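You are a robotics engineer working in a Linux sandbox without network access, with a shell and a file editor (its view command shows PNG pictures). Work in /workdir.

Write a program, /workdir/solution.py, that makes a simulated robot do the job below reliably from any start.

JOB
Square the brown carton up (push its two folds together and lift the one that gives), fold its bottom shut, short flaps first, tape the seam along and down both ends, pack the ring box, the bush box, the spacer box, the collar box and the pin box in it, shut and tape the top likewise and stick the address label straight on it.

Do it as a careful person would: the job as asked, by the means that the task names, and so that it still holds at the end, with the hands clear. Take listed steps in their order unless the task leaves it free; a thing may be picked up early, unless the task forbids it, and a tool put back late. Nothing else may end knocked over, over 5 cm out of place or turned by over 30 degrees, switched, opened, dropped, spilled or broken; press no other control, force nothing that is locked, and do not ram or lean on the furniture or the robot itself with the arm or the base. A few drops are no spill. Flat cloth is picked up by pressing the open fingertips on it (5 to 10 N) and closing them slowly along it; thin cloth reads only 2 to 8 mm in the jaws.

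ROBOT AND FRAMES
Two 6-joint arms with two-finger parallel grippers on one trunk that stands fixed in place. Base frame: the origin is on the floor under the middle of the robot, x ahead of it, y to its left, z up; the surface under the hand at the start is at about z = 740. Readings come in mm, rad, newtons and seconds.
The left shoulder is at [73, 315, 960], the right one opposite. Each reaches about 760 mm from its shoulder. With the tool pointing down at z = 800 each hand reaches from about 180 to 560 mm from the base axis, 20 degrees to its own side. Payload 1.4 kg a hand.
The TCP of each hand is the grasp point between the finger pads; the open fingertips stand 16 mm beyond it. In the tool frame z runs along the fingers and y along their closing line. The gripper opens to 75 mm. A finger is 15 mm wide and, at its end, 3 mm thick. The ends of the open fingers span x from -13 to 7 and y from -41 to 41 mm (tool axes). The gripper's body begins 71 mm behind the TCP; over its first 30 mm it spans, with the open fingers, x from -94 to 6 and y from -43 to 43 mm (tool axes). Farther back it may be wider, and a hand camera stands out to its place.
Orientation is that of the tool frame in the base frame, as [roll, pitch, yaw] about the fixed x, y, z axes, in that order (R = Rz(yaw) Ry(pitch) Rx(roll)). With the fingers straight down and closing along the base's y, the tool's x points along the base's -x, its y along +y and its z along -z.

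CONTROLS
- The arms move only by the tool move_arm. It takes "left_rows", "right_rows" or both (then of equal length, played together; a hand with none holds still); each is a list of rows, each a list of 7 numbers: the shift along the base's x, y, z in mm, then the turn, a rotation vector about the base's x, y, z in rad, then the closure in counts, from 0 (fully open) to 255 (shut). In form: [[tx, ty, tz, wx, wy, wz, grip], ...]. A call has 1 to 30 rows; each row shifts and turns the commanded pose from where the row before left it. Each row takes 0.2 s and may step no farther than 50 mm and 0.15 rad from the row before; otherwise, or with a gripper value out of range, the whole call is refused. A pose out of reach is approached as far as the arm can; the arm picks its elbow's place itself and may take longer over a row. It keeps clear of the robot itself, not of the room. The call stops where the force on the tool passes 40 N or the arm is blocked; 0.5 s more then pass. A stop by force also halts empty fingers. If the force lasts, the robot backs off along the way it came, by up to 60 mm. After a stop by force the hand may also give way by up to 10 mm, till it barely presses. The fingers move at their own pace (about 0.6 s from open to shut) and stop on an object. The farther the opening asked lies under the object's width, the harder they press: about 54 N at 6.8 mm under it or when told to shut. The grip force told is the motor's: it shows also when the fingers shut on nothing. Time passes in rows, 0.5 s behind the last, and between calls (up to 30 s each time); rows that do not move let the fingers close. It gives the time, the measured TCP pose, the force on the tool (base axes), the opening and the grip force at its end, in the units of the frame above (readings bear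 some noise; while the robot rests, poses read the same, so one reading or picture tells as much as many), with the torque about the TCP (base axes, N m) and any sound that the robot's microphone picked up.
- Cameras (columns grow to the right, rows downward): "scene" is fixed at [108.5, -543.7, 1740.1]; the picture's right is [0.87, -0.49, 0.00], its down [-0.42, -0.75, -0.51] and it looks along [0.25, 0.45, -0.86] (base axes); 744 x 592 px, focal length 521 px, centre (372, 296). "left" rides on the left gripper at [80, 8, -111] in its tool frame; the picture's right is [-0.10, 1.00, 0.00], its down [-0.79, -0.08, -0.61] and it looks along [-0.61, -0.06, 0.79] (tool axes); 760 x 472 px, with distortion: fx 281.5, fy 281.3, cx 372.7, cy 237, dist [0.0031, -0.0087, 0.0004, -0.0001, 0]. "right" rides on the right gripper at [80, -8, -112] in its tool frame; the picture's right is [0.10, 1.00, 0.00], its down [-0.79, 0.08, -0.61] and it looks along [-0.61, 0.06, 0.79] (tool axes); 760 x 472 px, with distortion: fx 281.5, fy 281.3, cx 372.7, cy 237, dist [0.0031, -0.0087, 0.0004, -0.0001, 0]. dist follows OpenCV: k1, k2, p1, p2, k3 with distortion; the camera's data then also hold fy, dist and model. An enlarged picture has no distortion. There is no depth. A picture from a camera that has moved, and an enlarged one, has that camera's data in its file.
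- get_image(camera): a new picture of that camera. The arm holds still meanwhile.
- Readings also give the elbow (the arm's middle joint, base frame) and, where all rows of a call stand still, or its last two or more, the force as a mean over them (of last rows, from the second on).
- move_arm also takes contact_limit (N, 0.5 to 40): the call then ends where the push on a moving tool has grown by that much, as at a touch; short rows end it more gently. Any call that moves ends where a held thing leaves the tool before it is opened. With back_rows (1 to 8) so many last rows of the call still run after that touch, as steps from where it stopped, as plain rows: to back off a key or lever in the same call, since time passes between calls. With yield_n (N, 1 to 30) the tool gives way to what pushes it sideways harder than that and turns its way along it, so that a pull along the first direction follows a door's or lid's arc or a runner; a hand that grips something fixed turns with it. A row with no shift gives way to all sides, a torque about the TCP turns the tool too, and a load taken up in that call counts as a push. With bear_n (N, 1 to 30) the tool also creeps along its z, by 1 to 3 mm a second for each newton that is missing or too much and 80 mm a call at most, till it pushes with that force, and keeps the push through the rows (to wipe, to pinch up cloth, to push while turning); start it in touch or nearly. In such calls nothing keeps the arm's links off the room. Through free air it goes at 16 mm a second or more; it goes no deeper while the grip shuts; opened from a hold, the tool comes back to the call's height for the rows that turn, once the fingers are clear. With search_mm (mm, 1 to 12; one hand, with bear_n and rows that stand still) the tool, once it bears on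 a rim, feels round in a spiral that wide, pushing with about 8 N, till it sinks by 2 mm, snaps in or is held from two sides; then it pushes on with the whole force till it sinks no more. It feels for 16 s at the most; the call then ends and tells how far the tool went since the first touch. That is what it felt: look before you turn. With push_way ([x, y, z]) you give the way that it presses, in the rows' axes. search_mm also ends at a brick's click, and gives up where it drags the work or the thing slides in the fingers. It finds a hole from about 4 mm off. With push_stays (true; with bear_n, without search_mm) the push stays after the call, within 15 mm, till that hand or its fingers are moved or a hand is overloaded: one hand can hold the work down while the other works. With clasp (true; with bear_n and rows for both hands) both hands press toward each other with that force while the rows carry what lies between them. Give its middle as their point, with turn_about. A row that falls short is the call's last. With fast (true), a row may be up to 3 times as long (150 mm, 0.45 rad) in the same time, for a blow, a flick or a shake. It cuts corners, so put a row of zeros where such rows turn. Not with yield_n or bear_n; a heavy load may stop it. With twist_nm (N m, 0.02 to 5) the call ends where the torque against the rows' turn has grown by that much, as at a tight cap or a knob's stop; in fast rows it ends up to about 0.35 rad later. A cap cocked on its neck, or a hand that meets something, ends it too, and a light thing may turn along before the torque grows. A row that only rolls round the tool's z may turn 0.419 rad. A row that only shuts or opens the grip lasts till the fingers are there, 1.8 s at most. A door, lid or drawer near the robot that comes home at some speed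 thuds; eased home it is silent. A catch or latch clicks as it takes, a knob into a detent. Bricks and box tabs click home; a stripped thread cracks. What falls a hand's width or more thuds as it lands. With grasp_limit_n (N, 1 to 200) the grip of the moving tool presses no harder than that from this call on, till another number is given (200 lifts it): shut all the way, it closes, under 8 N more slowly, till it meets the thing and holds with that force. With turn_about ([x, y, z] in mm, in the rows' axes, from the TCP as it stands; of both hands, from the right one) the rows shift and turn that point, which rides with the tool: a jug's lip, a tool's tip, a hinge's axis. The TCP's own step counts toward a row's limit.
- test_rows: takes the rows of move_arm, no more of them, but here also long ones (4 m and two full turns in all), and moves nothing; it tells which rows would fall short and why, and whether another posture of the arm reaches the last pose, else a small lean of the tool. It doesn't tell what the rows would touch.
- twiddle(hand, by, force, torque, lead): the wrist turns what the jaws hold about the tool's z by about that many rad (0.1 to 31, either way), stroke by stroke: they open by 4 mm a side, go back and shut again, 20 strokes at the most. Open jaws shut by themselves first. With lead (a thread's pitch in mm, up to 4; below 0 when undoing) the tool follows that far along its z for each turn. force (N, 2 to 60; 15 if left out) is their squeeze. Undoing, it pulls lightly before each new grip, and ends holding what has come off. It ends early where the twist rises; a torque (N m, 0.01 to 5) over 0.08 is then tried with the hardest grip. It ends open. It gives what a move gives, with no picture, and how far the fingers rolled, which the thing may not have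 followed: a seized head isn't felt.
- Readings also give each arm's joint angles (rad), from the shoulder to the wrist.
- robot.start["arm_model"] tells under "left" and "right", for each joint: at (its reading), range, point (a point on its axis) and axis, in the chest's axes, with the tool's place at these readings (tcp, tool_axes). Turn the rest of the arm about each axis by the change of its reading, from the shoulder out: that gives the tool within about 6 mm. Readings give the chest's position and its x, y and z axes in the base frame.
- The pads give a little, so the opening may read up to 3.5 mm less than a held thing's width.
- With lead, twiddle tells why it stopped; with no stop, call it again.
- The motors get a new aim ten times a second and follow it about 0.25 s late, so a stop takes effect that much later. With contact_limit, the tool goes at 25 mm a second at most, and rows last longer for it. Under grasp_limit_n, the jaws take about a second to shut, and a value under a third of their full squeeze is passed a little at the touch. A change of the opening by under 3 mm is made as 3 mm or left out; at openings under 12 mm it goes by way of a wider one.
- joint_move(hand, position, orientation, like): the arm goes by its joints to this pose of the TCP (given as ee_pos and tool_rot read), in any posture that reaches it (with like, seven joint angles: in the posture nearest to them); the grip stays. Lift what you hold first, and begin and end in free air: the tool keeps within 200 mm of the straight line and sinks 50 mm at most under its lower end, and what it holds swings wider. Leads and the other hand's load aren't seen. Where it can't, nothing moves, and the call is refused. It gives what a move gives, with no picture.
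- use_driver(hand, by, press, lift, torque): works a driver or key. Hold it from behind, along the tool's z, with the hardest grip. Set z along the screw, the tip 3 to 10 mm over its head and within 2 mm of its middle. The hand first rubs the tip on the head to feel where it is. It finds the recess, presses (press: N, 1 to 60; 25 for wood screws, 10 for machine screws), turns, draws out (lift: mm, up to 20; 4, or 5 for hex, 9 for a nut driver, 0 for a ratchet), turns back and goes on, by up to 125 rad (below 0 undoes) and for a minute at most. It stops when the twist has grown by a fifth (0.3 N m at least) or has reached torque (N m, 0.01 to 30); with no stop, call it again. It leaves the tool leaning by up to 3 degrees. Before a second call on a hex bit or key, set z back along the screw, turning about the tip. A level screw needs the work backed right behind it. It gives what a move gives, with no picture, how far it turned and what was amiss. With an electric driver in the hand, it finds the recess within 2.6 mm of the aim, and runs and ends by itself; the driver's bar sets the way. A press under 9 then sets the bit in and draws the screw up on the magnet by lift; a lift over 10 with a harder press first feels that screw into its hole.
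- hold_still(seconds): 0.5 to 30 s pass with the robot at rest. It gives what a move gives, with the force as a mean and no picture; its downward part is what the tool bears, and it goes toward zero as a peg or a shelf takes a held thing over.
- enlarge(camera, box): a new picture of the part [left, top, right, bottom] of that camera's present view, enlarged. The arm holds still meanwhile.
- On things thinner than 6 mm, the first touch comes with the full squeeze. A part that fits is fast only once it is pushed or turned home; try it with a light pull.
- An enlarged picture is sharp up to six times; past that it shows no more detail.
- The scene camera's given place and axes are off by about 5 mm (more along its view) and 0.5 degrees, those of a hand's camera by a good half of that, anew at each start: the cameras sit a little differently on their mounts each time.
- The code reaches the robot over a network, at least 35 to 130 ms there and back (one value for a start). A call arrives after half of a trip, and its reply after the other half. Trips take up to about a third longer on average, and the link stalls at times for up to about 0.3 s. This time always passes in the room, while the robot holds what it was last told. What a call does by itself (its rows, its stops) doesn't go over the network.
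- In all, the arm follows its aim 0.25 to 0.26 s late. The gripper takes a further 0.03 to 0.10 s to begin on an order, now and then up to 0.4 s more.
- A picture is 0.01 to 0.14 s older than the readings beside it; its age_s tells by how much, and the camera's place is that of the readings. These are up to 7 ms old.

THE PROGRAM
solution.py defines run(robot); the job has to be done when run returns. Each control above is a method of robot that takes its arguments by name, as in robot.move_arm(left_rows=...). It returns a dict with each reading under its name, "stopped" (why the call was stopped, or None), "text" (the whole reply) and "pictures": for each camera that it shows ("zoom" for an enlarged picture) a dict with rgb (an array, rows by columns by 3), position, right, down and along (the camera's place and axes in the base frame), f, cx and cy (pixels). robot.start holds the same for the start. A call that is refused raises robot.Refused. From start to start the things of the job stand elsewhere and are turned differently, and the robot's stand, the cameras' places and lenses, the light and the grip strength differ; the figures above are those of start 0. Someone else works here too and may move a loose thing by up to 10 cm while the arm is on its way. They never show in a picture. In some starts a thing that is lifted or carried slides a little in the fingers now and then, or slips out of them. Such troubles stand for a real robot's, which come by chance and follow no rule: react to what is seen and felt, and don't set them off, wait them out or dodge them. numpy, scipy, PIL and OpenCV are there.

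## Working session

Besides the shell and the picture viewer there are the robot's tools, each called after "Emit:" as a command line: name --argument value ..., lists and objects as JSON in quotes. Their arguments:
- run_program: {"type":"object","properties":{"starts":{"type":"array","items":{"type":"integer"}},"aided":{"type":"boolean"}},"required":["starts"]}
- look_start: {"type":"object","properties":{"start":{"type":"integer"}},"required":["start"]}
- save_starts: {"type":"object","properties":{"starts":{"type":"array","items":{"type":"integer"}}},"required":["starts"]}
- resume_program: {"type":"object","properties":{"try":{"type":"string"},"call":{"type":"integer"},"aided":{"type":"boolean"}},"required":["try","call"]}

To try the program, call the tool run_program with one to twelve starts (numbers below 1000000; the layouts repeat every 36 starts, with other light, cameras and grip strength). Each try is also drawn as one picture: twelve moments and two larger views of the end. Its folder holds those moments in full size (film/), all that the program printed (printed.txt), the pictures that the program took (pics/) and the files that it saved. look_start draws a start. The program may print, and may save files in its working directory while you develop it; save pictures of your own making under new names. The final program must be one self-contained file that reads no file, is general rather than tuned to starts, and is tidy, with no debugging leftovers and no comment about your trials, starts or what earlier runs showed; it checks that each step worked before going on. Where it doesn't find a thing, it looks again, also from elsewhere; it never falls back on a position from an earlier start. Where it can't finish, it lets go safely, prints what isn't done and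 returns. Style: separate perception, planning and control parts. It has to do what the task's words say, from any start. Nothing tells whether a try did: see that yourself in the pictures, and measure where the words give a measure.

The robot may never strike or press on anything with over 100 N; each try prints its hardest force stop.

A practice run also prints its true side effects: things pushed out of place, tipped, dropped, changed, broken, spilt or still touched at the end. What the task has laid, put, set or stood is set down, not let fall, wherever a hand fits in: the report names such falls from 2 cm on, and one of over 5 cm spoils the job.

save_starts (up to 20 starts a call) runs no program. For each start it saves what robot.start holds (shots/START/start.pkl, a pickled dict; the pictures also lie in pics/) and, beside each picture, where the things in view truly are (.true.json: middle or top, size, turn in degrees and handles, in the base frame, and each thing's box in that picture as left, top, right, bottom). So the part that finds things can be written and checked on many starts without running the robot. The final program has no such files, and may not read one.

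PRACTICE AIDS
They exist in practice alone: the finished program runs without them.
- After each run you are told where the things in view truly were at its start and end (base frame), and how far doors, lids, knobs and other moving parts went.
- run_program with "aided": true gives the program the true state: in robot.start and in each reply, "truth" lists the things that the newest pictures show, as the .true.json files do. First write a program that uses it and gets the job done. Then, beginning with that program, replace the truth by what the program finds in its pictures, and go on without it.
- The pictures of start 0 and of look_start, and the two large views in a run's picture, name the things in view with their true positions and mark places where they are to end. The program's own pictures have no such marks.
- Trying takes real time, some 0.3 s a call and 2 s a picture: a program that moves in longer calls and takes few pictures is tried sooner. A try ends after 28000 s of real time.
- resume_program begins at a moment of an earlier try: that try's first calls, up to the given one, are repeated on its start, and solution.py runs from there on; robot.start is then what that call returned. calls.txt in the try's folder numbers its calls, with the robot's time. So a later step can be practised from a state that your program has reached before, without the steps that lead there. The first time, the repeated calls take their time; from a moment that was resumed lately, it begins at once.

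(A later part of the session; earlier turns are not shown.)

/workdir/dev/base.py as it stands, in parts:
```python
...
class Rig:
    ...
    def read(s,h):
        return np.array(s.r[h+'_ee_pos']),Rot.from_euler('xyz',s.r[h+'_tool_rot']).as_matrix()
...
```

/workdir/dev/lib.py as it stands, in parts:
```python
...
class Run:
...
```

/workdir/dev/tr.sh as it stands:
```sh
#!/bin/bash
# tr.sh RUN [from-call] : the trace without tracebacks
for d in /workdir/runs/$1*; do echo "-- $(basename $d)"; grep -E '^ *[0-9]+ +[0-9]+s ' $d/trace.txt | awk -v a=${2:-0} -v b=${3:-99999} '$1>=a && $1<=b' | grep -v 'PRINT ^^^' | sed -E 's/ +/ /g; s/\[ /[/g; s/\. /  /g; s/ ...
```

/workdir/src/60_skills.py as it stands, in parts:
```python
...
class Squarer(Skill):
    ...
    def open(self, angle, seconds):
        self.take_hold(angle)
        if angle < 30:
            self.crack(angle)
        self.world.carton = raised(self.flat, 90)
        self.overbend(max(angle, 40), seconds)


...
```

View /workdir/view/a.png

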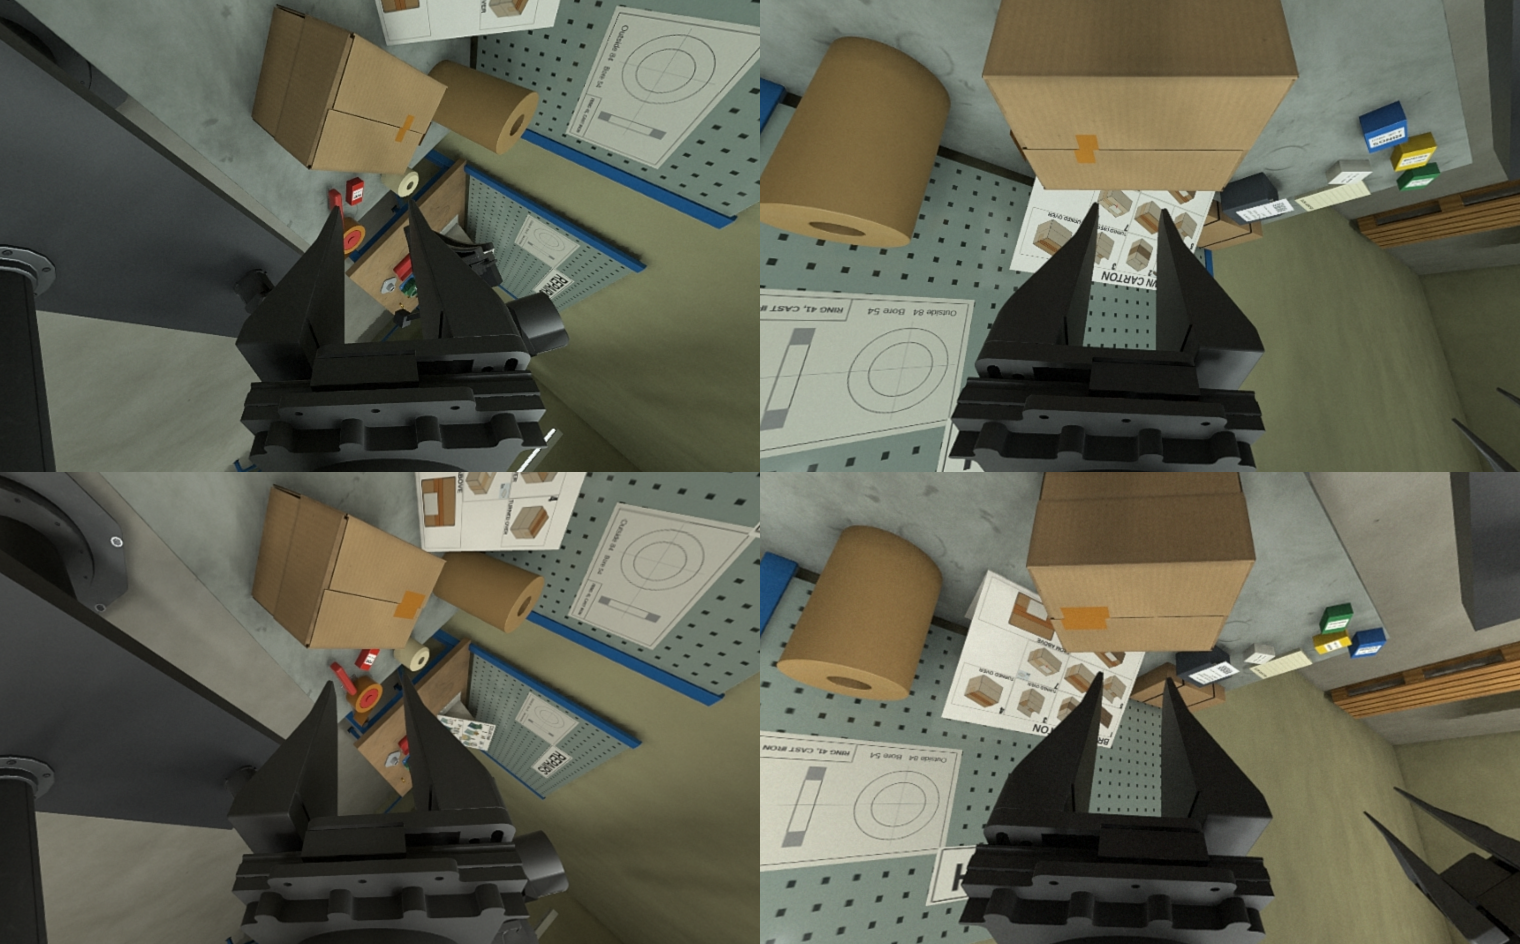

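```bash
cd /workdir; sed -n 1,259p src/40_ctrl.py; sed -n 186,240p src/32_carton_plan.py
```

```text
# =============================================================================
# Control: soft arms with friction
# =============================================================================

JOINT_READINGS = [0, 1, 3, 4, 5, 6]
JOINT_DRAG = vec(0.33, 0.27, 0.35, 0.50, 0.72, 0.75)      # degrees that friction holds a joint back ...
DRAG_BY_LOAD = vec(0.09, 0.095, 0.09, 0.33, 0.33, 0.33)   # ... and more for each N m that it bears
JOINT_SAG = vec(0.05, -0.08, -0.28, 0.1, 0, 0)
JOINT_FLEX = vec(0.05, 0.055, 0.03, 0.21, 0.3, 0.3)       # degrees for each N m that the readings do not show
BACKLASH = vec(0.18, 0.05, 0.05, 0.04, 0.11, 0.06)
LINK_WEIGHTS = ((11.8, (0, 0, 132)), (9.8, (130, 0, 50)), (4.4, (70, 0, 40)), (3.9, (30, 0, 0)), (7.4, (-40, 0, -80)))
ROW_TIME, ROW_SHIFT, ROW_TURN, CALL_ROWS = 0.2, 48.0, 8.3, 30
OPEN, SHUT, FULL_GAP = 0, 255, 75.0


def closure(gap):
    return int(round(np.clip(SHUT * (1 - gap / FULL_GAP), OPEN, SHUT)))


def row_between(start, end):
    return np.r_[end.p - start.p, to_rotvec(end.R @ start.R.T)]


def weight_torques(hand, q):
    """What the arm's own weight asks of the shoulder, elbow and wrist."""
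    links = arm_links(hand, q)
    way = links[0].R[:, 0] * cos(q[1]) + links[0].R[:, 2] * sin(q[1])
    torques = np.zeros(6)
    for j in range(3):
        torques[j + 1] = -sum(weight * (link.at(middle) - links[j].p) @ way
                              for link, (weight, middle) in list(zip(links, LINK_WEIGHTS))[j:]) / 1000
    return torques


class Arm:
    """One arm's state: where it is wanted, what was sent and what it reads."""

    def __init__(self, hand, reply):
        self.hand = hand
        self.fault = np.zeros(12)       # true less read: joint angles, the camera's place and its turn
        self.lead = np.zeros(6)         # added to the command to overcome friction
        self.torque = np.zeros(6)       # what the joints are asked to exert on the world
        self.load = None                # weight and its middle (tool frame) of what is carried
        self.carried = []               # its shape (tool frame)
        self.grip = OPEN
        self.take(reply)
        self.forget_command()

    def take(self, reply):
        self.read = np.degrees(np.array(reply[self.hand + '_joint angles'])[JOINT_READINGS])
        self.opening = float(reply[self.hand + '_finger_gap'])
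        self.force = np.array(reply[self.hand + '_force'], float)

    def forget_command(self):
        """Take the arm's present place as its command, as after a stop."""
        self.lead, self.torque = np.zeros(6), np.zeros(6)
        self.aim = self.pose
        self.sent, self.homed = tool_pose(self.hand, self.read), False

    def correct(self, fault):
        """Take on newly learnt faults; the arm stays where it is."""
        self.aim = tool_pose(self.hand, solve_arm(self.hand, self.aim)[0] + fault[:6] - self.fault[:6])
        self.fault = fault

    def bend(self, q):
        return -JOINT_FLEX * (weight_torques(self.hand, q) + self.torque) - BACKLASH * np.clip(self.lead / 0.3, -1, 1)

    @property
    def q(self):
        return self.read + self.fault[:6] + self.bend(self.read)

    @property
    def pose(self):
        return tool_pose(self.hand, self.q)

    @property
    def body(self):
        return Body(self.hand, solve_arm(self.hand, self.aim)[0], self.opening, self.carried)

    @property
    def miss(self):
        """Joint angles still missing to the aim."""
        return solve_arm(self.hand, self.aim)[0] - self.q

    def drag(self, q):
        return JOINT_DRAG + DRAG_BY_LOAD * np.abs(weight_torques(self.hand, q) + self.torque)

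    def command(self, q):
        q = q - self.fault[:6] - self.bend(q) + JOINT_SAG + self.lead + np.degrees(self.torque / JOINT_STIFFNESS)
        return tool_pose(self.hand, np.clip(q, LIMITS[:, 0] + 0.3, LIMITS[:, 1] - 0.3))

    def commands(self, path, push):
        """Poses to send so that the tool truly follows path while exerting push(pose)."""
        before = solve_arm(self.hand, self.aim)[0]
        before -= np.clip(self.miss, -0.6, 0.6)
        torque, out = self.torque, []
        for i, pose in enumerate(path):
            q = solve_arm(self.hand, pose)[0]
            asked = push(pose) if push else np.zeros(6)
            if self.load:
                asked = asked + wrench(pose, self.load[0] * UP, self.load[1])
            share = min(1.0, (i + 1) / min(3, len(path)))
            self.torque = torque + share * (joint_torques(self.hand, q, asked) - torque)
            drag = 0.95 * self.drag(q)
            self.lead = np.clip(self.lead + 5 * (q - before), -drag, drag)
            out.append(self.command(q))
            before = q
        self.aim = path[-1]
        return out

    def nudges(self):
        """Poses to send that ease each joint up to its aim."""
        q, miss = solve_arm(self.hand, self.aim)[0], self.miss
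        drag, way = self.drag(q), np.sign(miss)
        short = way * self.lead > 0.7 * drag
        lead = np.where(short, self.lead + 0.9 * miss, 0.85 * drag * way)
        lead = np.clip(np.where(np.abs(miss) > 0.15, lead, self.lead), -3.5, 3.5)
        start, out = self.lead, []
        for share in (0.55, 0.8, 0.93, 1.0):
            self.lead = start + share * (lead - start)
            out.append(self.command(q))
        return out


def timed(routes, speed, turn_speed):
    """Sample the hands' routes (equally many waypoints each) once a row, easing in and out."""
    count = len(next(iter(routes.values())))
    spans = []
    for i in range(count - 1):
        gaps = [route[i].gap(route[i + 1]) for route in routes.values()]
        spans.append(max(1e-6, max(max(d / speed, a / turn_speed) for d, a in gaps)))
    marks = np.r_[0, np.cumsum(spans)]
    rows = int(math.ceil(marks[-1] / ROW_TIME + 1.2))
    weights = np.ones(rows)
    weights[0], weights[-1] = 0.6, 0.3
    if rows > 3:
        weights[-2] = 0.7
    places = np.interp(np.cumsum(weights) / weights.sum() * marks[-1], marks, np.arange(count))
    paths = {}
    for hand, route in routes.items():
        index = np.minimum(places.astype(int), count - 2)
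        paths[hand] = [route[i].toward(route[i + 1], s - i) for i, s in zip(index, places)]
    return paths


class Rig:
    """Both arms and the cameras."""

    def __init__(self, robot):
        self.robot = robot
        self.arms = {hand: Arm(hand, robot.start) for hand in SIDE}
        self.stopped, self.heard = None, ''

    def __getitem__(self, hand):
        return self.arms[hand]

    def call(self, name, **arguments):
        reply = getattr(self.robot, name)(**arguments)
        if 'left_joint angles' in reply:
            for arm in self.arms.values():
                arm.take(reply)
        text = reply.get('text') or ''
        self.heard += ''.join(line for line in text.split('\n') if line.startswith('heard'))
        self.stopped = reply.get('stopped') or ('out of reach' if 'out of reach' in text else None)
        return reply

    def send(self, commands, **options):
        """Play the commanded poses; too long steps are split. False if the robot stopped early."""
        rows, self.heard = {hand: [] for hand in commands}, ''
        for step in zip(*commands.values()):
            gaps = [self[hand].sent.gap(pose) for hand, pose in zip(commands, step)]
            parts = max(1, int(math.ceil(max(max(d / ROW_SHIFT, a / ROW_TURN) for d, a in gaps))))
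            for hand, pose in zip(commands, step):
                arm = self[hand]
                rows[hand] += [(row_between(arm.sent, pose) / parts).tolist() + [arm.grip]] * parts
                arm.sent = pose
        total = len(next(iter(rows.values())))
        for first in range(0, total, CALL_ROWS):
            self.call('move_arm', **{hand + '_rows': part[first:first + CALL_ROWS] for hand, part in rows.items()},
                      **options)
            if self.stopped:
                for arm in self.arms.values():
                    arm.forget_command()
                return False
        return True

    def allows(self, **postures):
        """Whether the robot would let itself be sent through these postures, hands in step."""
        rows = {}
        for hand, way in postures.items():
            arm = self[hand]
            poses = [arm.sent] + [tool_pose(hand, q - arm.fault[:6]) for q in way]
            rows[hand + '_rows'] = [row_between(a, b).tolist() + [arm.grip] for a, b in zip(poses, poses[1:])]
        return 'every row is in reach' in self.call('test_rows', **rows)['text']

    def move(self, speed=150.0, turn=32.0, push=None, rest=0, **routes):
        """Move along straight lines through the given waypoints, hands in step."""
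        routes = {hand: [route] if isinstance(route, Pose) else list(route) for hand, route in routes.items()}
        longest = max(len(route) for route in routes.values())
        routes = {hand: [self[hand].aim] + route + route[-1:] * (longest - len(route))
                  for hand, route in routes.items()}
        paths = timed(routes, speed, turn)
        return self.send({hand: self[hand].commands(path + path[-1:] * rest, (push or {}).get(hand))
                          for hand, path in paths.items()})

    def swing(self, speed=210.0, turn=42.0, **ways):
        """Move through the given postures along straight lines in joint space."""
        routes = {}
        for hand, way in ways.items():
            way = np.array([self[hand].body.q] + list(way))
            marks = np.cumsum([0] + [joint_span(a, b) + 1e-6 for a, b in zip(way, way[1:])])
            places = np.linspace(0, marks[-1], 41)[1:]
            postures = np.column_stack([np.interp(places, marks, angles) for angles in way.T])
            routes[hand] = [tool_pose(hand, q) for q in postures]
        return self.move(speed, turn, **routes)

    def settle(self, *hands, within=1.5, tries=2):
        """Nudge free hands until they read where they are wanted."""
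        for _ in range(tries):
            gaps = {hand: self[hand].aim.gap(self[hand].pose) for hand in hands}
            commands = {hand: self[hand].nudges() for hand, (distance, angle) in gaps.items()
                        if distance > within or angle > within / 2}
            if not commands or not self.send(commands):
                break

    def jaws(self, rows=1, limit=None, **gaps):
        """Set the openings (mm) while the arms stand still."""
        for hand, gap in gaps.items():
            self[hand].grip = closure(gap)
        options = {} if limit is None else {'grasp_limit_n': limit}
        return self.send({hand: [self[hand].sent] * rows for hand in gaps}, **options)

    def look(self, *hands):
        """The views of the hands' cameras once the arms have come to rest."""
        self.send({hand: [self[hand].sent] for hand in hands})
        views = []
        for hand in hands:
            arm = self[hand]
            picture = self.call('get_image', camera=hand)['pictures'][hand]
            view = View(hand, picture, arm.read, arm.bend(arm.read), arm.opening)
            view.pose = camera_pose(view, arm.fault)
            views.append(view)
        return views

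    def home(self, hand):
        """Make a small move by the joints, after which the robot's command is known exactly."""
        arm = self[hand]
        q = np.clip(arm.read - vec(0, 0, 0, 2, 0, 0), LIMITS[:, 0] + 5, LIMITS[:, 1] - 5)
        sent = tool_pose(hand, q)
        try:
            self.call('joint_move', hand=hand, position=[float(v) for v in sent.p],
                      orientation=[float(v) for v in Rotation.from_matrix(sent.R).as_euler('xyz')],
                      like=[float(v) for v in np.radians(np.insert(q, 2, 0.0))])
        except self.robot.Refused:
            return
        arm.forget_command()
        if not self.stopped:
            arm.sent, arm.homed = sent, True

TAPE_GRASP = Pose(vec(52, 0, 0), rot_z(180) @ DOWN)       # the right hand in the gun's frame, to tape ...
CARRY_GRASP = Pose(vec(10, 0, 0), DOWN)                   # ... and to lay the gun somewhere else
TAB = 57.0                                                # how far down the end walls the roller runs ...
WALL = LENGTH / 2 + 2.7 + ROLLER_RADIUS                   # ... and its u there
START_LEAN, END_LEAN, ROOF_AT = -15.0, 62.0, 25.0
ROLLER_PUSH, EMPTY_PROP, FULL_PROP = 6.5, 13.0, 8.0       # newtons; the empty carton has to be held down harder
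ROLLER_WAY = ((-200, -25, -20), (-WALL, -TAB, START_LEAN), (-WALL, 18, START_LEAN), (0, 12, 0), (100, 12, 27),
              (142, 17, 50), (146, -14, END_LEAN), (WALL, -TAB, END_LEAN), (190, -10, 58), (200, 60, 45))


def gun_over(seam, u, z, lean):
    """The gun with its roller at (u, z) in the seam's frame and its handle leaning toward +u."""
    x, y = vec(-sin(lean), 0, -cos(lean)), vec(-cos(lean), 0, sin(lean))
    return seam @ placed((u, 0, z), np.column_stack([x, y, np.cross(x, y)]), ROLLER)


def roof_pose(seam, u, z):
    """The open left hand astride the seam."""
    return seam @ placed((ROOF_AT + u, 0, z), axes((-sin(48), 0, -cos(48)), (1, 0, 0)), (3, 0, 16))


def taping_body(seam, u, z, lean):
    return Body('right', solve_arm('right', gun_over(seam, u, z, lean) @ TAPE_GRASP)[0], 20, gun_solids(TAPE_GRASP.inverse()))


def second_end_postures(seam):
    """The postures that the right arm is sent to while the gun runs down the left end."""
    return [strained('right', gun_over(seam, *place) @ TAPE_GRASP, -push * seam.R[:, 0], TAPE_GRASP.local(ROLLER))
            for place, push in zip((ROLLER_WAY[6], ROLLER_WAY[6], ROLLER_WAY[7], ROLLER_WAY[7]), (0, ROLLER_PUSH, ROLLER_PUSH, 0))]


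def best_prop(seam, force):
    """Where the left fingertips can hold the carton down while the gun runs down the left end, and the room there.

    The robot keeps the arms apart as they are sent, so the strained postures count too."""
    on_tool = hand_points(10)
    solids = [solid for place in ROLLER_WAY[6:8] for solid in body_solids(taping_body(seam, *place))]
    sent = [solid for q in second_end_postures(seam) for solid in arm_solids('right', q, 20)]
    options = [(lean / 6 + abs(w) * force / 60, placed(seam.at(u, w, 0), rot_z(yaw) @ rot_y(-lean) @ DOWN @ rot_z(spin), TIP))
               for u, w, (yaw, spin), lean in product((20, 70), (-60, -30, 0), ((-95, -45), (-85, 45), (-60, 45), (-20, -45)), (35, 45))]

    def room(pose):
        least = min(2.5 * margin('left', [pose, pose.shifted(0, 0, 25)]), clearance(arm_points('left', solve_arm('left', pose)[0], on_tool), solids))
        return min(least, clearance(arm_points('left', strained('left', pose, -force * UP, TIP), on_tool), sent) - 10) if least > 0 else least

    return best_of(options, room, 28)


def taping_sweep(carton, prop):
    seam = carton.seam
    out = (sweep(carton.solids(), hand_points(72), left=[roof_pose(seam, 0, z) for z in (0, 90)])
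           | sweep(on_tool=body_points(taping_body(seam, *ROLLER_WAY[0])), right=[gun_over(seam, *place) @ TAPE_GRASP for place in ROLLER_WAY]))
    return out._replace(spare=min(out.spare, best_prop(seam, prop)[1])) if out.spare > 0 else out
```

```bash
cd /workdir; cat dev/fo.py; python3 dev/fo.py 093_start9 272 292 right; python3 dev/fo.py 093_start19 323 343 right;  python3 dev/fo.py 093_start19 388 408 right
```

```text
exec(open('/workdir/dev/lib.py').read())
r=Run(sys.argv[1])
for n in range(int(sys.argv[2]),int(sys.argv[3])+1):
    c=r.calls.get(n)
    if c and c[1]=='move_arm': print(n,*['%s F%s g%.0f e%s q%s'%(h[0],vec(*c[2][h+'_force']),c[2][h+'_finger_gap'],c[3][h][1]-c[3][h][0],np.degrees(np.array(c[2][h+'_joint angles'])[JOINT_READINGS]).round().astype(int)) for h in (sys.argv[4:] or SIDE)])
272 r F[ 8.5 -5.5 -4.4] g22 e[ 0.3 -0.2 -0.6] q[-21  22 106 -32  32  11]
273 r F[ 9.5 -7.4 -3.5] g22 e[ 0.9 -1.7 -3.9] q[-20  19 110 -34  33  14]
274 r F[11.2 -8.  -4.8] g22 e[ 1.4  0.1 -2. ] q[-20  19 111 -34  33  12]
275 r F[11.3 -8.8 -4.2] g22 e[ 1.4  0.4 -1.6] q[-20  19 111 -34  33  13]
276 r F[ 3.5 -6.1 -9.8] g22 e[ 0.9 -0.7 -6.8] q[-20  15 104 -22  33  12]
277 r F[-5.8  3.2 -6.2] g22 e[-0.1  0.   0.8] q[-20  15 103 -22  33  12]
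278 r F[-5.3  2.2 -7. ] g22 e[ 0.2 -0.1  1.6] q[-20  15 103 -22  33  12]
279 r F[-5.3  3.1 -6.8] g22 e[ 0.2 -0.1  1.6] q[-20  15 103 -22  33  12]
280 r F[-5.1  2.3 -6.8] g22 e[ 0.5 -1.2  2.7] q[-21  15 103 -22  33  12]
281 r F[-4.7  2.5 -7. ] g22 e[ 0.5 -1.2  2.7] q[-21  15 103 -22  33  12]
282 r F[-4.4  3.  -6.1] g22 e[ 0.7 -1.3  3.5] q[-21  15 102 -22  33  12]
283 r F[-4.4  2.5 -5.8] g22 e[ 0.7 -1.3  3.5] q[-21  15 102 -22  33  12]
284 r F[-5.1  2.2 -6. ] g22 e[ 1.  -1.4  4.3] q[-21  15 102 -22  33  12]
285 r F[-4.5  2.2 -5.2] g22 e[ 1.1 -1.4  4.6] q[-21  15 102 -22  33  12]
286 r F[-5.  2. -6.] g22 e[ 1.2 -1.4  5. ] q[-21  15 102 -22  33  12]
287 r F[ 8.  -3.3 -2.4] g22 e[ 1.5 -0.7 -1.5] q[-17   7 107 -19  36  13]
288 r F[ 7.9 -4.5 -0.6] g22 e[ 1.5 -1.6 -6.7] q[-16   6 109 -19  38   9]
289 r F[ 7.7 -3.1  0.2] g22 e[ 0.9 -1.  -6.5] q[-16   6 110 -19  38   9]
290 r F[ 5.3 -3.7  1.6] g22 e[ 1.4 -1.3 -6.8] q[-16   6 110 -19  38   9]
291 r F[ 6.9 -2.7  2.3] g22 e[ 3.  -2.3 -4.4] q[ -9  -5 120 -20  45   7]
292 r F[-10.5   6.5  -9. ] g22 e[ 1.3  0.8 -1.8] q[-24  25  79  -8  30  11]
323 r F[ 9.6 -3.9 -5.8] g22 e[-1.   1.4 -2.3] q[-14  28  98 -36  36  13]
324 r F[11.7 -5.2 -4.8] g22 e[-0.7 -2.9 -4.4] q[-13  26 103 -38  36  14]
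325 r F[12.  -6.2 -4. ] g22 e[-0.4 -2.2 -2.2] q[-12  25 104 -39  37  13]
326 r F[11.2 -7.9 -4.8] g22 e[-0.8 -1.3 -2.9] q[-12  25 104 -38  37  13]
327 r F[ 5.1 -6.7 -8.2] g22 e[ 0.1 -0.5 -7.8] q[-12  21  97 -27  37  13]
328 r F[-1.2 -0.2 -9.1] g22 e[-0.3 -1.4 -4.3] q[-12  21  97 -28  37  13]
329 r F[-0.4  0.8 -8.3] g22 e[-0.2 -1.4 -3.9] q[-12  21  97 -28  37  13]
330 r F[-0.1 -1.3 -8. ] g22 e[-0.1 -1.4 -3.5] q[-12  21  97 -28  37  13]
331 r F[ 0.8  0.  -7.8] g22 e[ 0.1 -1.4 -2.7] q[-12  21  97 -28  37  13]
332 r F[ 1.1  0.6 -7.5] g22 e[-0.2 -1.4 -1.7] q[-12  21  97 -28  37  13]
333 r F[ 0.2  0.  -7.5] g22 e[ 0.1 -1.4 -0.9] q[-12  21  96 -28  37  13]
334 r F[ 0.6 -0.1 -7.6] g22 e[ 0.1 -1.4 -0.9] q[-12  21  96 -28  37  13]
335 r F[ 2.3  0.  -6.6] g22 e[ 0.3 -1.5 -0.1] q[-12  21  96 -28  37  13]
336 r F[ 0.8  0.  -7.3] g22 e[ 0.3 -0.4 -0.1] q[-12  21  96 -28  37  13]
337 r F[ 0.5 -0.5 -6.4] g22 e[ 0.1 -0.4  0.4] q[-12  21  96 -28  37  13]
338 r F[10.5 -2.7 -1.6] g22 e[ 1.  -3.8 -0.5] q[-10  14 100 -24  40  13]
339 r F[ 8.9 -2.5 -0.3] g22 e[ 0.1 -3.2 -1.8] q[ -9  12 103 -26  41  10]
340 r F[ 8.3 -2.6  1. ] g22 e[-0.3 -2.5 -1. ] q[ -8  12 104 -26  41  10]
341 r F[ 0.6 -1.6 -2. ] g22 e[-0.3 -2.5 -1.6] q[ -8  12 104 -26  41  10]
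342 r F[ 7.4 -2.5  3.5] g22 e[ 2.5 -5.1  0.7] q[ -1   2 114 -27  49   7]
343 r F[-12.4   5.5  -9.2] g22 e[-1.9 -0.8 -2.5] q[-17  31  72 -13  32  12]
388 r F[-1.5  0.2 -0.5] g22 e[-0.2 -0.1 -1.1] q[-13  32  93 -36  34  13]
389 r F[12.4 -5.4 -4.9] g22 e[ 0.3 -4.3 -4.1] q[-12  29  98 -37  36  15]
390 r F[12.2 -5.7 -4.1] g22 e[ 0.6 -3.1 -4.7] q[-12  29  99 -38  36  14]
391 r F[ 8.6 -6.9 -6.8] g22 e[-0.5 -1.1 -5.4] q[-11  28  99 -37  35  14]
392 r F[ 4.9 -5.5 -8.8] g22 e[  0.2  -1.6 -12. ] q[-11  25  92 -26  35  13]
393 r F[-3.8  1.3 -8.7] g22 e[ 0.8 -1.8 -4. ] q[-12  25  91 -27  36  14]
394 r F[-0.9  0.4 -7.8] g22 e[ 1.7 -2.1 -1.2] q[-12  25  91 -27  36  14]
395 r F[-0.1 -0.6 -7.6] g22 e[ 1.7 -2.1 -1.1] q[-12  25  91 -27  36  14]
396 r F[ 0.8  0.1 -6.7] g22 e[ 1.9 -2.2 -0.2] q[-12  25  91 -27  36  14]
397 r F[-1.   0.1 -7.5] g22 e[ 1.9 -2.2 -0.2] q[-12  25  91 -27  36  14]
398 r F[-0.8  0.3 -6.7] g22 e[ 1.7 -2.1  0.8] q[-12  25  91 -27  36  14]
399 r F[-0.3  0.1 -6.9] g22 e[ 1.8 -2.1  1.2] q[-12  25  91 -27  36  14]
400 r F[ 0.4  0.  -7. ] g22 e[ 1.8 -2.1  1.2] q[-12  25  91 -27  36  14]
401 r F[ 0.3  0.8 -7.5] g22 e[ 2.4 -2.3  3.4] q[-12  25  90 -27  36  14]
402 r F[-0.1  0.7 -7.4] g22 e[ 2.4 -2.3  3.4] q[-12  25  90 -27  36  14]
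403 r F[11.1 -3.2 -0.6] g22 e[-0.4 -4.5 -3.6] q[ -9  17  96 -24  38  13]
404 r F[ 9.3 -3.6  0.1] g22 e[-1.2 -4.1 -4.2] q[ -8  16  99 -25  39  10]
405 r F[ 8.5 -2.6  0.4] g22 e[-1.1 -4.3 -4.1] q[ -8  16  99 -25  39  10]
406 r F[ 2.9 -0.5 -0.4] g22 e[-1.3 -3.8 -4. ] q[ -8  16  99 -25  39  10]
407 r F[ 7.4 -1.6  2. ] g22 e[ 2.4 -6.2 -3.3] q[ -1   5 111 -27  46   8]
408 r F[ 7.5 -1.5  3. ] g22 e[ 2.  -6.3 -3.2] q[ -1   5 111 -27  46   8]
```

```bash
cd /workdir; W=150 dev/tr.sh 093_start30 400 540 | grep -v "roll (-134.7, -57\|hold_flaps\|set_flaps"; W=150 dev/tr.sh 093_start9 420 640 | grep  "heard\|PRINT\|hold \|carton\|share"
```

```text
-- 093_start30
 400 816s roll (-137.7, -8, -15.0) [-140.8 0.8 -9.8]
 401 818s roll (-146.7, -57.0, -15.0) [-144.3 0.3 -57.7]
 402 821s roll (-200, 35, -15.0) [-199.1 -1.5 34 ]
 403 822s PRINT tape the bottom: the tape does not take
 403 822s > recover
 403 822s > put right lean 0 gap 54 [250 -360 769.]/-90
 415 846s carton [442.5 -72.7 41.4] z 877 up 1.00 shear -0.3 l=85 r=92 n=79 f=93 fit 0.91 moved [2.2 3.6 1.5] err [-1.4 -2.7 0.8] | bb=90 fb=90 lb=92 
 415 846s tape share 1.00
 415 846s tape share 0.50
 430 877s red tape gun [249.3 -367.5 769 ] -90
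 430 877s > pick right lean 0 gap 54 [249.3 -367.5 769 ]/-90 4.0 [263.7 -467.6 769 ]
 435 888s gap 21.8
 435 888s > first_end
 440 901s hold [52 0 0.] 1.1 true tilt 90
 447 915s ! heard: rip, rip
 447 915s roll (-134.7, -8, -15.0) (np.float64(7.15), 0) [-131.5 1.4 -14.3]
 448 916s roll (-137.7, -8, -15.0) [-136.6 2.9 -12.9]
 457 934s > along_seam
 458 937s roll (-98, 20, -15.0) [-97.1 -0.1 19.6]
 459 938s roll (-100, 12, -12) [0 -2.3] [-98 1 6.]
 460 940s roll (-100, 12, -12) [0 -4.2] [-99.2 1.1 6.5]
 461 941s ! heard: rip
 461 941s roll (-100, 12, -12) [0 -6.5] [-99.7 1 6.3]
 462 944s ! heard: rip, rip
 462 944s roll (-40, 12, -10) (0.5, -6.5) [-44.1 0.8 7.1]
 465 958s ! heard: rip, rip, rip, rip
 465 958s roll (100, 12, 27) (0.5, -6.5) [101.7 4 7.9]
 465 958s > second_end
 466 964s roll (146, -14, 62.0) [148.2 -0.8 -13.8]
 469 972s test every row is in reach
 470 975s roll (138, -14, 62.0) [143 -0.7 -15.1]
 471 976s roll (134.7, -14, 62.0) [-2.3 0 ] [126.3 1.9 -10.6]
 472 978s roll (134.7, -14, 62.0) [-4.2 0 ] [129.1 3.5 -13.2]
 473 979s ! heard: rip
 473 979s roll (134.7, -14, 62.0) [-6.5 0 ] [130.9 3.4 -13.7]
 474 982s ! heard: rip
 474 982s roll (134.7, -57.0, 62.0) (-6.5, 0) [129.8 3.1 -55.7]
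 475 983s roll (140.7, -57.0, 62.0) [138.3 3.3 -56.6]
 478 995s ! heard: snap
 478 995s roll (200, 60, 45) [204.2 -0.3 59.9]
 478 995s > put right lean 0 gap 54 [250 -360 769.]/-90
 490 1018s carton [441.5 -84.2 43.2] z 876 up 1.00 shear -2.0 l=87 r=92 n=89 f=90 fit 0.95 moved [-1.1 -11.5 1.8] err [1 -0.8 -0.4] | bb=90 fb=90 lb=9
 490 1018s tape share 1.00
 490 1018s tape share 1.00
 493 1025s tape share 1.00
 493 1025s == 5 turn the carton over
 493 1025s > carry 
 508 1063s carton [397.8 -25.3 0.6] z 827 up -0.01 shear -1.5 l=90 r=90 n=90 f=90 fit 0.95 moved [-2.2 -0.3 1 ] err [1.3 -1 -1.4] | bb=90 fb=90 lb=90 
 508 1063s > carry 
 522 1094s carton [387.7 -49.6 -1.7] z 792 up -1.00 shear -3.2 l=90 r=90 n=90 f=90 fit 0.95 moved [-2.3 0.4 -1.7] err [0.8 -1.8 -0.2] | bb=90 rb=90 bt
 522 1094s > spread ['left', 'right']
 534 1118s carton [392.8 -49.4 -2.1] z 793 up 1.00 shear 2.1 l=-66 r=-68 n=1 f=1 fit 0.95 moved [5.1 0.3 -0.4] | lb=90 rb=90 bt=1 ft=1 lt=-66 rt=-66 l
 534 1118s == 6 pack the ring box
 540 1135s ring box [389.8 409.9 760 ] 83 err [1.9 -0.2 0 ] 0.9 tilt 0
 540 1135s > pick left lean 0 gap 75 [389.8 409.9 760 ]/83 2.5 [389.8 409.9 760 ]
 432 870s carton [436.4 -151.6 42.8] z 878 up 1.00 shear -2.6 l=92 r=93 n=93 f=91 fit 0.94 moved [4.9 6.1 2.6] err [4 1.7 1.5] | bb=90 fb=90 lb=92 rb=
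 432 870s tape share 0.11
 446 898s carton [427.5 -163.3 39.1] z 877 up 1.00 shear -1.5 l=92 r=93 n=94 f=91 fit 0.95 moved [2.5 1.7 3.1] err [3.9 0.1 1 ] | bb=90 fb=90 lb=92 rb
 473 965s hold [52.7 -0 0 ] 1.7 true tilt 90
 489 998s PRINT tape the bottom: the tape does not take
 502 1023s carton [437.8 -152.4 41.1] z 879 up 1.00 shear -2.0 l=93 r=92 n=95 f=92 fit 0.90 moved [10.4 10.9 2 ] err [3.4 2.4 3.2] | bb=90 fb=90 lb=92
 502 1023s tape share 0.11
 516 1052s carton [427.7 -162.8 38.6] z 878 up 1.00 shear -1.2 l=93 r=92 n=95 f=92 fit 0.93 moved [2.7 2.2 2.6] err [3.1 0.1 2.2] | bb=90 fb=90 lb=92 
 542 1114s hold [54 -0 0.] 3.6 true tilt 90
 559 1147s PRINT tape the bottom: the tape does not take
 572 1174s carton [432.2 -157.2 40.6] z 878 up 1.00 shear -2.8 l=92 r=94 n=94 f=91 fit 0.94 moved [4.5 5.6 2 ] err [1.7 0.6 1.9] | bb=90 fb=90 lb=92 r
 572 1174s tape share 0.16
 585 1197s carton [428.5 -162.3 38.6] z 879 up 1.00 shear -1.8 l=92 r=94 n=94 f=91 fit 0.94 moved [3.5 2.7 2.6] err [4 -1.4 3.3] | bb=90 fb=90 lb=92 r
 606 1246s PRINT tape the bottom: stopped in row 5 (right hand): the held thing left the tool; the commanded pose is now the measured one
 606 1246s PRINT FAILED tape the bottom
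```

```bash
cd /workdir; cat dev/ge.py; grep -n "def gun_hold" -A22 src/55_eyes.py; grep -n "def find_held_gun" -A28 src/24_things.py; python3 - <<'E'
exec(open('dev/lib.py').read())
R=Run('093_start9'); print(R.truths[346].get('red tape gun')); print(R.truths[346].keys())
E
```

```text
exec(open('/workdir/dev/lib.py').read())
# ge.py RUN... : the held gun's true middle against the model's, in the seam's frame
import re
for name in sys.argv[1:]:
  r=Run(name); G=r.last.gauge
  for l in open(r.dir+'/trace.txt'):
    m=re.match(r' *(\d+) +\d+s hold',l)
    if not m: continue
    n=int(m.group(1)); j=r.job(n); seam=j.world.carton.seam; h,read,bend,gap,pose,arms=r.meta[n]
    tool=tool_pose('right',read+j.rig['right'].fault[:6]+bend); T=r.truths[n]; t=T['red tape gun']
    x=float(re.search(r'\[ *([-\d.]+)',l).group(1)); ang=float(l.split(']')[1].split()[0])
    gun=tool@Pose(vec(x,0,0),rot_z(ang)@TAPE_GRASP.R).inverse() if 0 else tool@TAPE_GRASP.inverse()
    print(name,n,'hold',x,ang,'true-model',seam.R.T@(G.at(vec(*t['centre']))-gun.at(93,17.5,0)),'yaw',t['yaw'],'tilt',t['tilt'],'model z',seam.R.T@gun.R[:,2]*57.3,'seam yaw %.1f'%(seam.yaw-G.yaw),'q',read.round())
    print('     ',{k[13:]:seam.local(G.at(vec(*v['centre']))) for k,v in T.items() if 'carton' in k and 'wall' in k or k=='brown carton'},j.rig['right'].fault[:6])
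106:    def gun_hold(self):
107-        """Where the right hand now holds the gun."""
108-        hold = find_hold(*self.look('right'), self.rig['right'].pose, TAPE_GRASP)
109-        if not hold:
110-            raise Trouble('the tape gun has shifted in the fingers')
111-        return hold
112-
113-    def locate_label(self):
114-        self.world.label = self.locate('label', find_label, self.world.label.p, 70)
115-
116-    def label_left_behind(self):
117-        """Whether the left hand, just off the feeder, still sees the label on it."""
118-        return colour_at(self.look('left'), self.world.label.at(patch((-20, -30), (50, 30))), 'white').mean() > 0.5
119-
120-    def stuck_label(self):
121-        """The label's frame on the carton, or None."""
122-        views = self.locate_carton()
123-        carton = self.world.carton
124-        return find_stuck_label(views, carton) or find_stuck_label(self.watch_spot(carton.seam.p, 90, views), carton)
125-
126-    def locate_carton(self, *guesses, **loose):
127-        """Find the opened carton near one of the guesses. Gives the views that showed it."""
128-        world, views = self.world, []
{'name': 'red tape gun', 'centre': [613.0, -400.0, 1024.0], 'size': [307.0, 125.0, 58.0], 'yaw': 129.0, 'tilt': 90, 'foot_top_z': [858.0, 1189.0], 'handles': [[623.0, -412.0, 1117.0]]}
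dict_keys(['brown carton', 'ring box', 'brown carton inside', 'bush box', 'spacer box', 'collar box', 'pin box', 'address label', 'brown carton left wall', 'red tape gun', 'brown carton left bottom flap', 'brown carton left top flap', 'brown carton front bottom flap', 'brown carton back bottom flap', 'brown carton back wall', 'brown carton front top flap'])
```

```bash
cd /workdir; grep -n "def find_hold" -A24 src/*.py | cut -d- -f3- ; python3 dev/ge.py 093_start9 093_start19 093_start30 093_start13 093_start2 093_start35 091_start8 091_start5 | cut -c1-260
```

```text
src/24_things.py:45:def find_hold(view, tool, hold):
    """Where the hand at tool holds the gun, if that is near to hold: the gun may slide and turn between the pads."""
    def slid(values):
        return hold @ Pose(vec(values[0], 0, 0), rot_y(values[1]))

    def hub(values):
        return [drum(tool @ slid(values).inverse(), GUN_ROLL, 37.5, 27)]

    values = fit_edges([view], hub, (0, 0), (8, 10), reaches=(6, 4, 3, 2, 1.5, 1.5), step=3.0)
    inside, outside = (view.project(hub(values)[0].pose.at(ring((0, 0, 27), radius, 60))) for radius in (31, 45))
    red = [likeness(view.tints.at(pixels[view.shows(pixels)]), 'red').mean() for pixels in (inside, outside)]
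    return slid(values) if abs(values[0]) < 10 and abs(values[1]) < 4 and red[0] > red[1] + 0.4 else None


def box_on_table(place, size):
    return Block(flat_pose(*place, TABLE + size[2] / 2), vec(*size) / 2)


def box_ends(half):
    """Points on the coloured ends of a box's top."""
    x, y, z = half
    end = patch((0.58 * x, 3 - y), (x - 3, y - 3), 3)
    return np.vstack([end, -end]) + z * UP


093_start9 269 hold 51.3 2.2 true-model [3.2 1.1 9.9] yaw 128.0 tilt 90 model z [-0.  57.3  0.3] seam yaw 127.1 q [-25.  32.  88. -27.  28.  20.]
      {'': array([  3.9,  90.6, -53. ]), 'left wall': array([122.4,   3.6, -52.3]), 'back wall': array([ -2.5, -83.7, -51.1])} [ 0.7  0.1  0.2 -2.1 -1.3 -1.2]
093_start9 346 hold 53.6 3.7 true-model [ 2.8  0.4 12.4] yaw 129.0 tilt 90 model z [-0.  57.3  0.3] seam yaw 128.2 q [-26.  34.  85. -26.  27.  20.]
      {'': array([ -4. ,  89.3, -53.6]), 'left wall': array([114.6,   2.3, -54. ]), 'back wall': array([-10.4, -83.7, -50.9])} [ 0.7  0.1  0.2 -2.1 -1.3 -1.2]
093_start9 402 hold 53.3 2.5 true-model [ 2.4  1.1 11.7] yaw 130.0 tilt 90 model z [-0.3 57.3  0.1] seam yaw 129.2 q [-25.  35.  83. -27.  26.  21.]
      {'': array([ -8.7,  85.2, -53.8]), 'left wall': array([111.5,   0.1, -54.9]), 'back wall': array([-12.4, -88.6, -51.7])} [ 0.7  0.1  0.2 -2.1 -1.3 -1.2]
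093_start9 473 hold 52.7 1.7 true-model [ 2.9  1.9 10.9] yaw 129.0 tilt 90 model z [-0.2 57.3 -0.2] seam yaw 128.1 q [-26.  34.  85. -28.  26.  21.]
      {'': array([ -7. ,  83.5, -54.4]), 'left wall': array([111.1,  -4.2, -55.7]), 'back wall': array([-14.6, -89.8, -51.7])} [ 0.7  0.1  0.2 -2.1 -1.3 -1.2]
093_start9 542 hold 54.0 3.6 true-model [ 3.1  1.6 11.7] yaw 129.0 tilt 90 model z [-0.2 57.3  0.2] seam yaw 127.7 q [-27.  34.  85. -26.  26.  20.]
      {'': array([ -6.3,  87.7, -56. ]), 'left wall': array([111.9,   0.2, -56.9]), 'back wall': array([-13.1, -86.4, -52.7])} [ 0.7  0.1  0.2 -2.1 -1.3 -1.2]
093_start19 320 hold 52.5 1.3 true-model [1.5 2.8 9.1] yaw 130.0 tilt 91 model z [-0.4 57.3  0.1] seam yaw 130.7 q [-18.  39.  77. -28.  31.  19.]
      {'': array([  3.1,  88.7, -52.2]), 'left wall': array([128.6,   3.1, -52. ]), 'back wall': array([  9.7, -84.5, -51. ])} [-1.  -0.1  0.8  1.4 -0.9  0.2]
093_start19 385 hold 51.3 1.0 true-model [1.7 2.3 7.6] yaw 132.0 tilt 91 model z [-0.5 57.3  0.2] seam yaw 133.3 q [-17.  42.  71. -25.  30.  20.]
      {'': array([ -6.7,  92.3, -52.8]), 'left wall': array([112.6,   6. , -53.2]), 'back wall': array([-12.2, -81.2, -51.4])} [-1.  -0.1  0.8  1.4 -0.9  0.2]
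093_start30 309 hold 53.1 0.8 true-model [5.3 3.3 9.3] yaw 130.0 tilt 90 model z [-0.2 57.3  0.2] seam yaw 129.2 q [-14.  29.  92. -30.  37.  17.]
      {'': array([ -0.7,  86.2, -55.2]), 'left wall': array([122.3,   1.3, -54.4]), 'back wall': array([  1.1, -87. , -52.7])} [-0.3  0.   0.4 -0.4 -0.9  1.3]
093_start30 386 hold 54.6 3.1 true-model [5.4 1.7 9.6] yaw 131.0 tilt 90 model z [-0.3 57.3  0.4] seam yaw 129.9 q [-14.  30.  90. -29.  36.  17.]
      {'': array([ -7.1,  81.3, -54. ]), 'left wall': array([112.6,  -3.1, -53.1]), 'back wall': array([-11.4, -92.2, -51.2])} [-0.3  0.   0.4 -0.4 -0.9  1.3]
093_start30 440 hold 52.0 1.1 true-model [5.1 2.3 8.5] yaw 132.0 tilt 90 model z [-0.2 57.3  0.1] seam yaw 131.4 q [-13.  32.  87. -28.  36.  17.]
      {'': array([-10. ,  90.3, -54.8]), 'left wall': array([110. ,   5.7, -53.7]), 'back wall': array([-14. , -83.5, -51.5])} [-0.3  0.   0.4 -0.4 -0.9  1.3]
093_start13 289 hold 52.6 0.9 true-model [1.8 5.5 7.8] yaw 124.0 tilt 91 model z [-0.1 57.3  0.3] seam yaw 125.4 q [-26.  29.  92. -33.  29.  21.]
      {'': array([  5.5,  89.2, -53.2]), 'left wall': array([123.6,   1.6, -53.3]), 'back wall': array([ -1.7, -84.8, -51.7])} [-0.7 -0.1  0.5  0.9 -1.7 -1.6]
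093_start2 296 hold 53.7 1.3 true-model [2.  1.6 6.7] yaw 133.0 tilt 90 model z [-0.2 57.3  0.1] seam yaw 132.4 q [-19.  40.  73. -27.  26.  14.]
      {'': array([  0.2,  90.7, -54.8]), 'left wall': array([124.4,   4.3, -53.2]), 'back wall': array([  5.2, -83.2, -53.4])} [-1.8 -0.3  0.8  2.9  1.9  4.4]
093_start35 271 hold 52.9 -1.6 true-model [-0.4  7.6 -0.6] yaw 131.0 tilt 89 model z [-0.1 57.3  1.1] seam yaw 128.6 q [-18.  31.  89. -33.  34.  21.]
      {'': array([  1.2,  87.3, -55.4]), 'left wall': array([119.8,   0.3, -54.8]), 'back wall': array([ -4.2, -86.3, -55.4])} [-1.2 -0.8  0.7  3.6 -1.6 -2.3]
091_start8 303 hold 42.1 1.0 true-model [5.  1.3 2.3] yaw 122.0 tilt 91 model z [-0.5 57.3  0. ] seam yaw 123.8 q [-29.  29.  90. -27.  24.  15.]
      {'': array([ -2.3,  88.1, -54. ]), 'left wall': array([123.4,   2.7, -51.2]), 'back wall': array([  5.4, -85.5, -51.2])} [ 1.2  0.3  0.3 -1.4  3.2  3. ]
091_start8 637 hold 42.2 1.4 true-model [ 4.7  0.6 -0.3] yaw 117.0 tilt 89 model z [-0.8 57.3 -0.3] seam yaw 114.5 q [-28.  20. 125. -52.  34.  14.]
      {'': array([  3.1, -88.2, -51.1]), 'left wall': array([121.3,  -0.4, -55.2])} [ 1.2  0.3  0.3 -1.4  3.2  3. ]
091_start5 327 hold 45.0 -1.0 true-model [ 1.9  5.7 -1.6] yaw 128.0 tilt 91 model z [-0.4 57.3  0.4] seam yaw 129.1 q [-22.  40.  74. -25.  28.  17.]
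      {'': array([ -2.1,  91.1, -53. ]), 'left wall': array([122.1,   4.5, -53.1]), 'back wall': array([  2.5, -82.6, -51.6])} [ 1.6 -0.  -0.5  2.   0.1  2. ]
091_start5 421 hold 45.3 0.3 true-model [ 2.7  5.1 -1.8] yaw 128.0 tilt 91 model z [-0.5 57.3  0.1] seam yaw 129.4 q [-23.  43.  69. -24.  27.  18.]
      {'': array([ -0.5,  89.6, -54.4]), 'left wall': array([120.3,   3.5, -54.6]), 'back wall': array([ -1.9, -83.9, -53. ])} [ 1.6 -0.  -0.5  2.   0.1  2. ]
```

```bash
cd /workdir; grep -n "heard" src/*.py dev/dev.py | cut -c1-150; grep -n "def shifted" -A4 src/10_geom.py; grep -n "def tape_places" -A10 src/26_carton.py; cat dev/ed.py; sed -n 1,119p src/50_moves.py
```

```text
src/40_ctrl.py:153:        self.stopped, self.heard = None, ''
src/40_ctrl.py:164:        self.heard += ''.join(line for line in text.split('\n') if line.startswith('heard'))
src/40_ctrl.py:170:        rows, self.heard = {hand: [] for hand in commands}, ''
src/60_skills.py:289:        *cut, running = self.rig.heard.split('snap')
dev/dev.py:63:            if 'out of reach' in l or l.startswith('heard'): note('  !',l[:160])
dev/dev.py:152:    rows,rr,X=D.film; n=len(next(iter(commands.values()))); heard=''
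dev/dev.py:154:        ok=_send(s,{h:c[i:i+rows] for h,c in commands.items()},**o); heard+=s.heard; stopped=s.stopped
dev/dev.py:156:        s.heard,s.stopped=heard,stopped
111:    def shifted(self, *shift):
112-        return Pose(self.p + np.asarray(shift if len(shift) == 3 else shift[0], float), self.R)
113-
114-    def backed(self, distance):
115-        return Pose(self.p - distance * self.R[:, 2], self.R)
114:def tape_places(carton):
115-    """The tape's way along the seam and down the ends: rows of points on it and on either side, the way they face and who can see them."""
116-    seam, across = carton.seam, (-52, -8, 0, 8, 52)
117-    return [(seam.at(np.array([[(u, w, 0) for w in across] for u in range(-112, 113, 8)])), UP, 'left')] + [
118-        (seam.at(np.array([[(side * (LENGTH / 2 + 2.7), w, -z) for w in across] for z in range(12, 41, 4)])), side * seam.R[:, 0], hand)
119-        for hand, side in SIDE.items()]
120-
121-
122-def face_tints(views, points, facing):
123-    """The tints of points on a face in the best view of it, NaN where they are hidden; None if no view shows it well."""
124-    best = (0, None)
def sub(f,*pairs):
    f='/workdir/'+(f if '/' in f else 'src/'+[x for x in __import__('os').listdir('/workdir/src') if x.startswith(f)][0]); s=open(f).read()
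    for a,b in zip(pairs[::2],pairs[1::2]):
        assert s.count(a)==1,(f,s.count(a),a); s=s.replace(a,b)
    open(f,'w').write(s)
def cut(f,a,b,new):
    "replace from the start of a up to the start of b (None: the end)"
    f='/workdir/'+(f if '/' in f else 'src/'+[x for x in __import__('os').listdir('/workdir/src') if x.startswith(f)][0]); s=open(f).read()
    assert s.count(a)==1,(f,s.count(a),a); i=s.index(a); j=len(s) if b is None else s.index(b,i+1); open(f,'w').write(s[:i]+new+s[j:])


# =============================================================================
# Control: moves that know the room
# =============================================================================

ASIDE = vec(-45, 10, 95, 45, 88, 50)        # a posture out of the other hand's way


def pressing(force, tool_point=TIP):
    return lambda pose: wrench(pose, force, tool_point)


class Mover:
    """Moves the arms among the things on the table."""

    def __init__(self, rig, world):
        self.rig, self.world = rig, world

    def around(self, hand, *left_out):
        """What a hand has to keep clear of."""
        return self.world.solids(*left_out) + body_solids(self.rig[OTHER[hand]].body)

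    def travel(self, **goals):
        """Take free hands to their goals by ways that touch nothing."""
        rig = self.rig
        for hand in goals:
            if not rig[hand].homed:
                rig.home(hand)
        postures = {hand: solve_arm(hand, goal)[0] for hand, goal in goals.items()}
        if len(goals) == 2:
            ways = {hand: plan_way(rig[hand].body, q, self.world.solids()) for hand, q in postures.items()}
            if all(ways.values()) and self.keep_apart(ways):
                return self.check(rig.swing(**ways))
        for hand in sorted(goals, key=lambda hand: -room_at(hand, postures[hand], body_points(rig[hand].body), self.around(hand))):
            way = self.way(hand, postures[hand])
            if not way and len(goals) == 1 and not rig[OTHER[hand]].torque.any():
                self.check(rig.swing(**{OTHER[hand]: self.way(OTHER[hand], ASIDE) or [rig[OTHER[hand]].body.q]}))
                way = self.way(hand, postures[hand])
            if not way:
                raise Trouble('no free way for the %s hand' % hand)
            self.check(rig.swing(**{hand: way}))

    def way(self, hand, posture):
        body, solids = self.rig[hand].body, self.around(hand)
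        return plan_way(body, posture, solids) or plan_way(body, posture, solids, 10.0)

    def keep_apart(self, ways):
        """Whether the arms stay apart if they go their ways at once."""
        lines = {}
        for hand, way in ways.items():
            body = self.rig[hand].body
            lines[hand] = [body._replace(q=q) for a, b in zip([body.q] + way, way) for q in joint_line(a, b)]
        on_tool = body_points(lines['left'][0])
        for share in np.linspace(0, 0.999, 14):
            left, right = (lines[hand][int(share * len(lines[hand]))] for hand in SIDE)
            if clearance(arm_points('left', left.q, on_tool), body_solids(right)) < 35:
                return False
        return True

    def move(self, *arguments, **routes):
        self.check(self.rig.move(*arguments, **routes))

    def check(self, went_through):
        if not went_through:
            raise Stopped(self.rig.stopped)

    def stand_aside(self, *hands):
        self.travel(**{hand: tool_pose(hand, ASIDE) for hand in hands})

    def back_off(self, hand):
        """Take a hand away from whatever it is close to."""
        arm, solids = self.rig[hand], self.around(hand)
        on_tool = body_points(arm.body)

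        def room(pose):
            q, spare = solve_arm(hand, pose)
            return min(room_at(hand, q, on_tool, solids), 25) + 3 * min(spare - 2, 0)

        if room(arm.aim) < 20:
            ways = [unit(way) for way in product((-1, 0, 1), (-1, 0, 1), (0, 1)) if any(way)] + [-arm.aim.R[:, 2]]
            way = max(ways, key=lambda way: sum(room(arm.aim.shifted(far * way)) for far in (8, 16, 30, 50)) - 3 * way @ arm.aim.R[:, 2])
            self.rig.move(50, **{hand: arm.aim.shifted(50 * way)})

    def recover(self):
        """Get both hands into free air and in step with the robot's command."""
        for hand in SIDE:
            self.back_off(hand)
        for hand in SIDE:
            if not self.rig[hand].homed:
                self.rig.home(hand)

    def carry(self, path):
        """Clasp the carton's end walls between the hands and take it along the path."""
        rig, carton = self.rig, self.world.carton
        clasps = {}
        for hand in SIDE:
            clasps[hand], room = best_clasp(hand, carton, path, self.world.solids('carton'))
            if room < -12:
                raise Trouble('the %s hand cannot clasp the carton' % hand)

        def both(*frames, off=0.0):
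            return {hand: [frame @ off_wall(hand, clasp, off) for frame in frames] for hand, clasp in clasps.items()}

        def squeezing(hand):
            inward = clasps[hand].R.T @ vec(0, -SIDE[hand] * SQUEEZE, 0)
            return lambda pose: wrench(pose, pose.R @ inward + 0.6 * UP, TIP)

        push = {hand: squeezing(hand) for hand in SIDE}
        rig.jaws(left=CLASP_GAP, right=CLASP_GAP)
        self.travel(**{hand: poses[0] for hand, poses in both(path[0], off=28).items()})
        self.move(60, **both(path[0], off=7))
        rig.settle(*SIDE)
        self.move(30, push=push, rest=2, **both(path[0]))
        self.move(85, 25, push=push, **both(*path[1:-1]))
        self.move(35, 20, push=push, **both(path[-1]))
        self.world.carton = carton.at(path[-1])
        self.move(30, rest=1, **both(path[-1], off=3))
        self.move(80, **both(path[-1], off=28))
```

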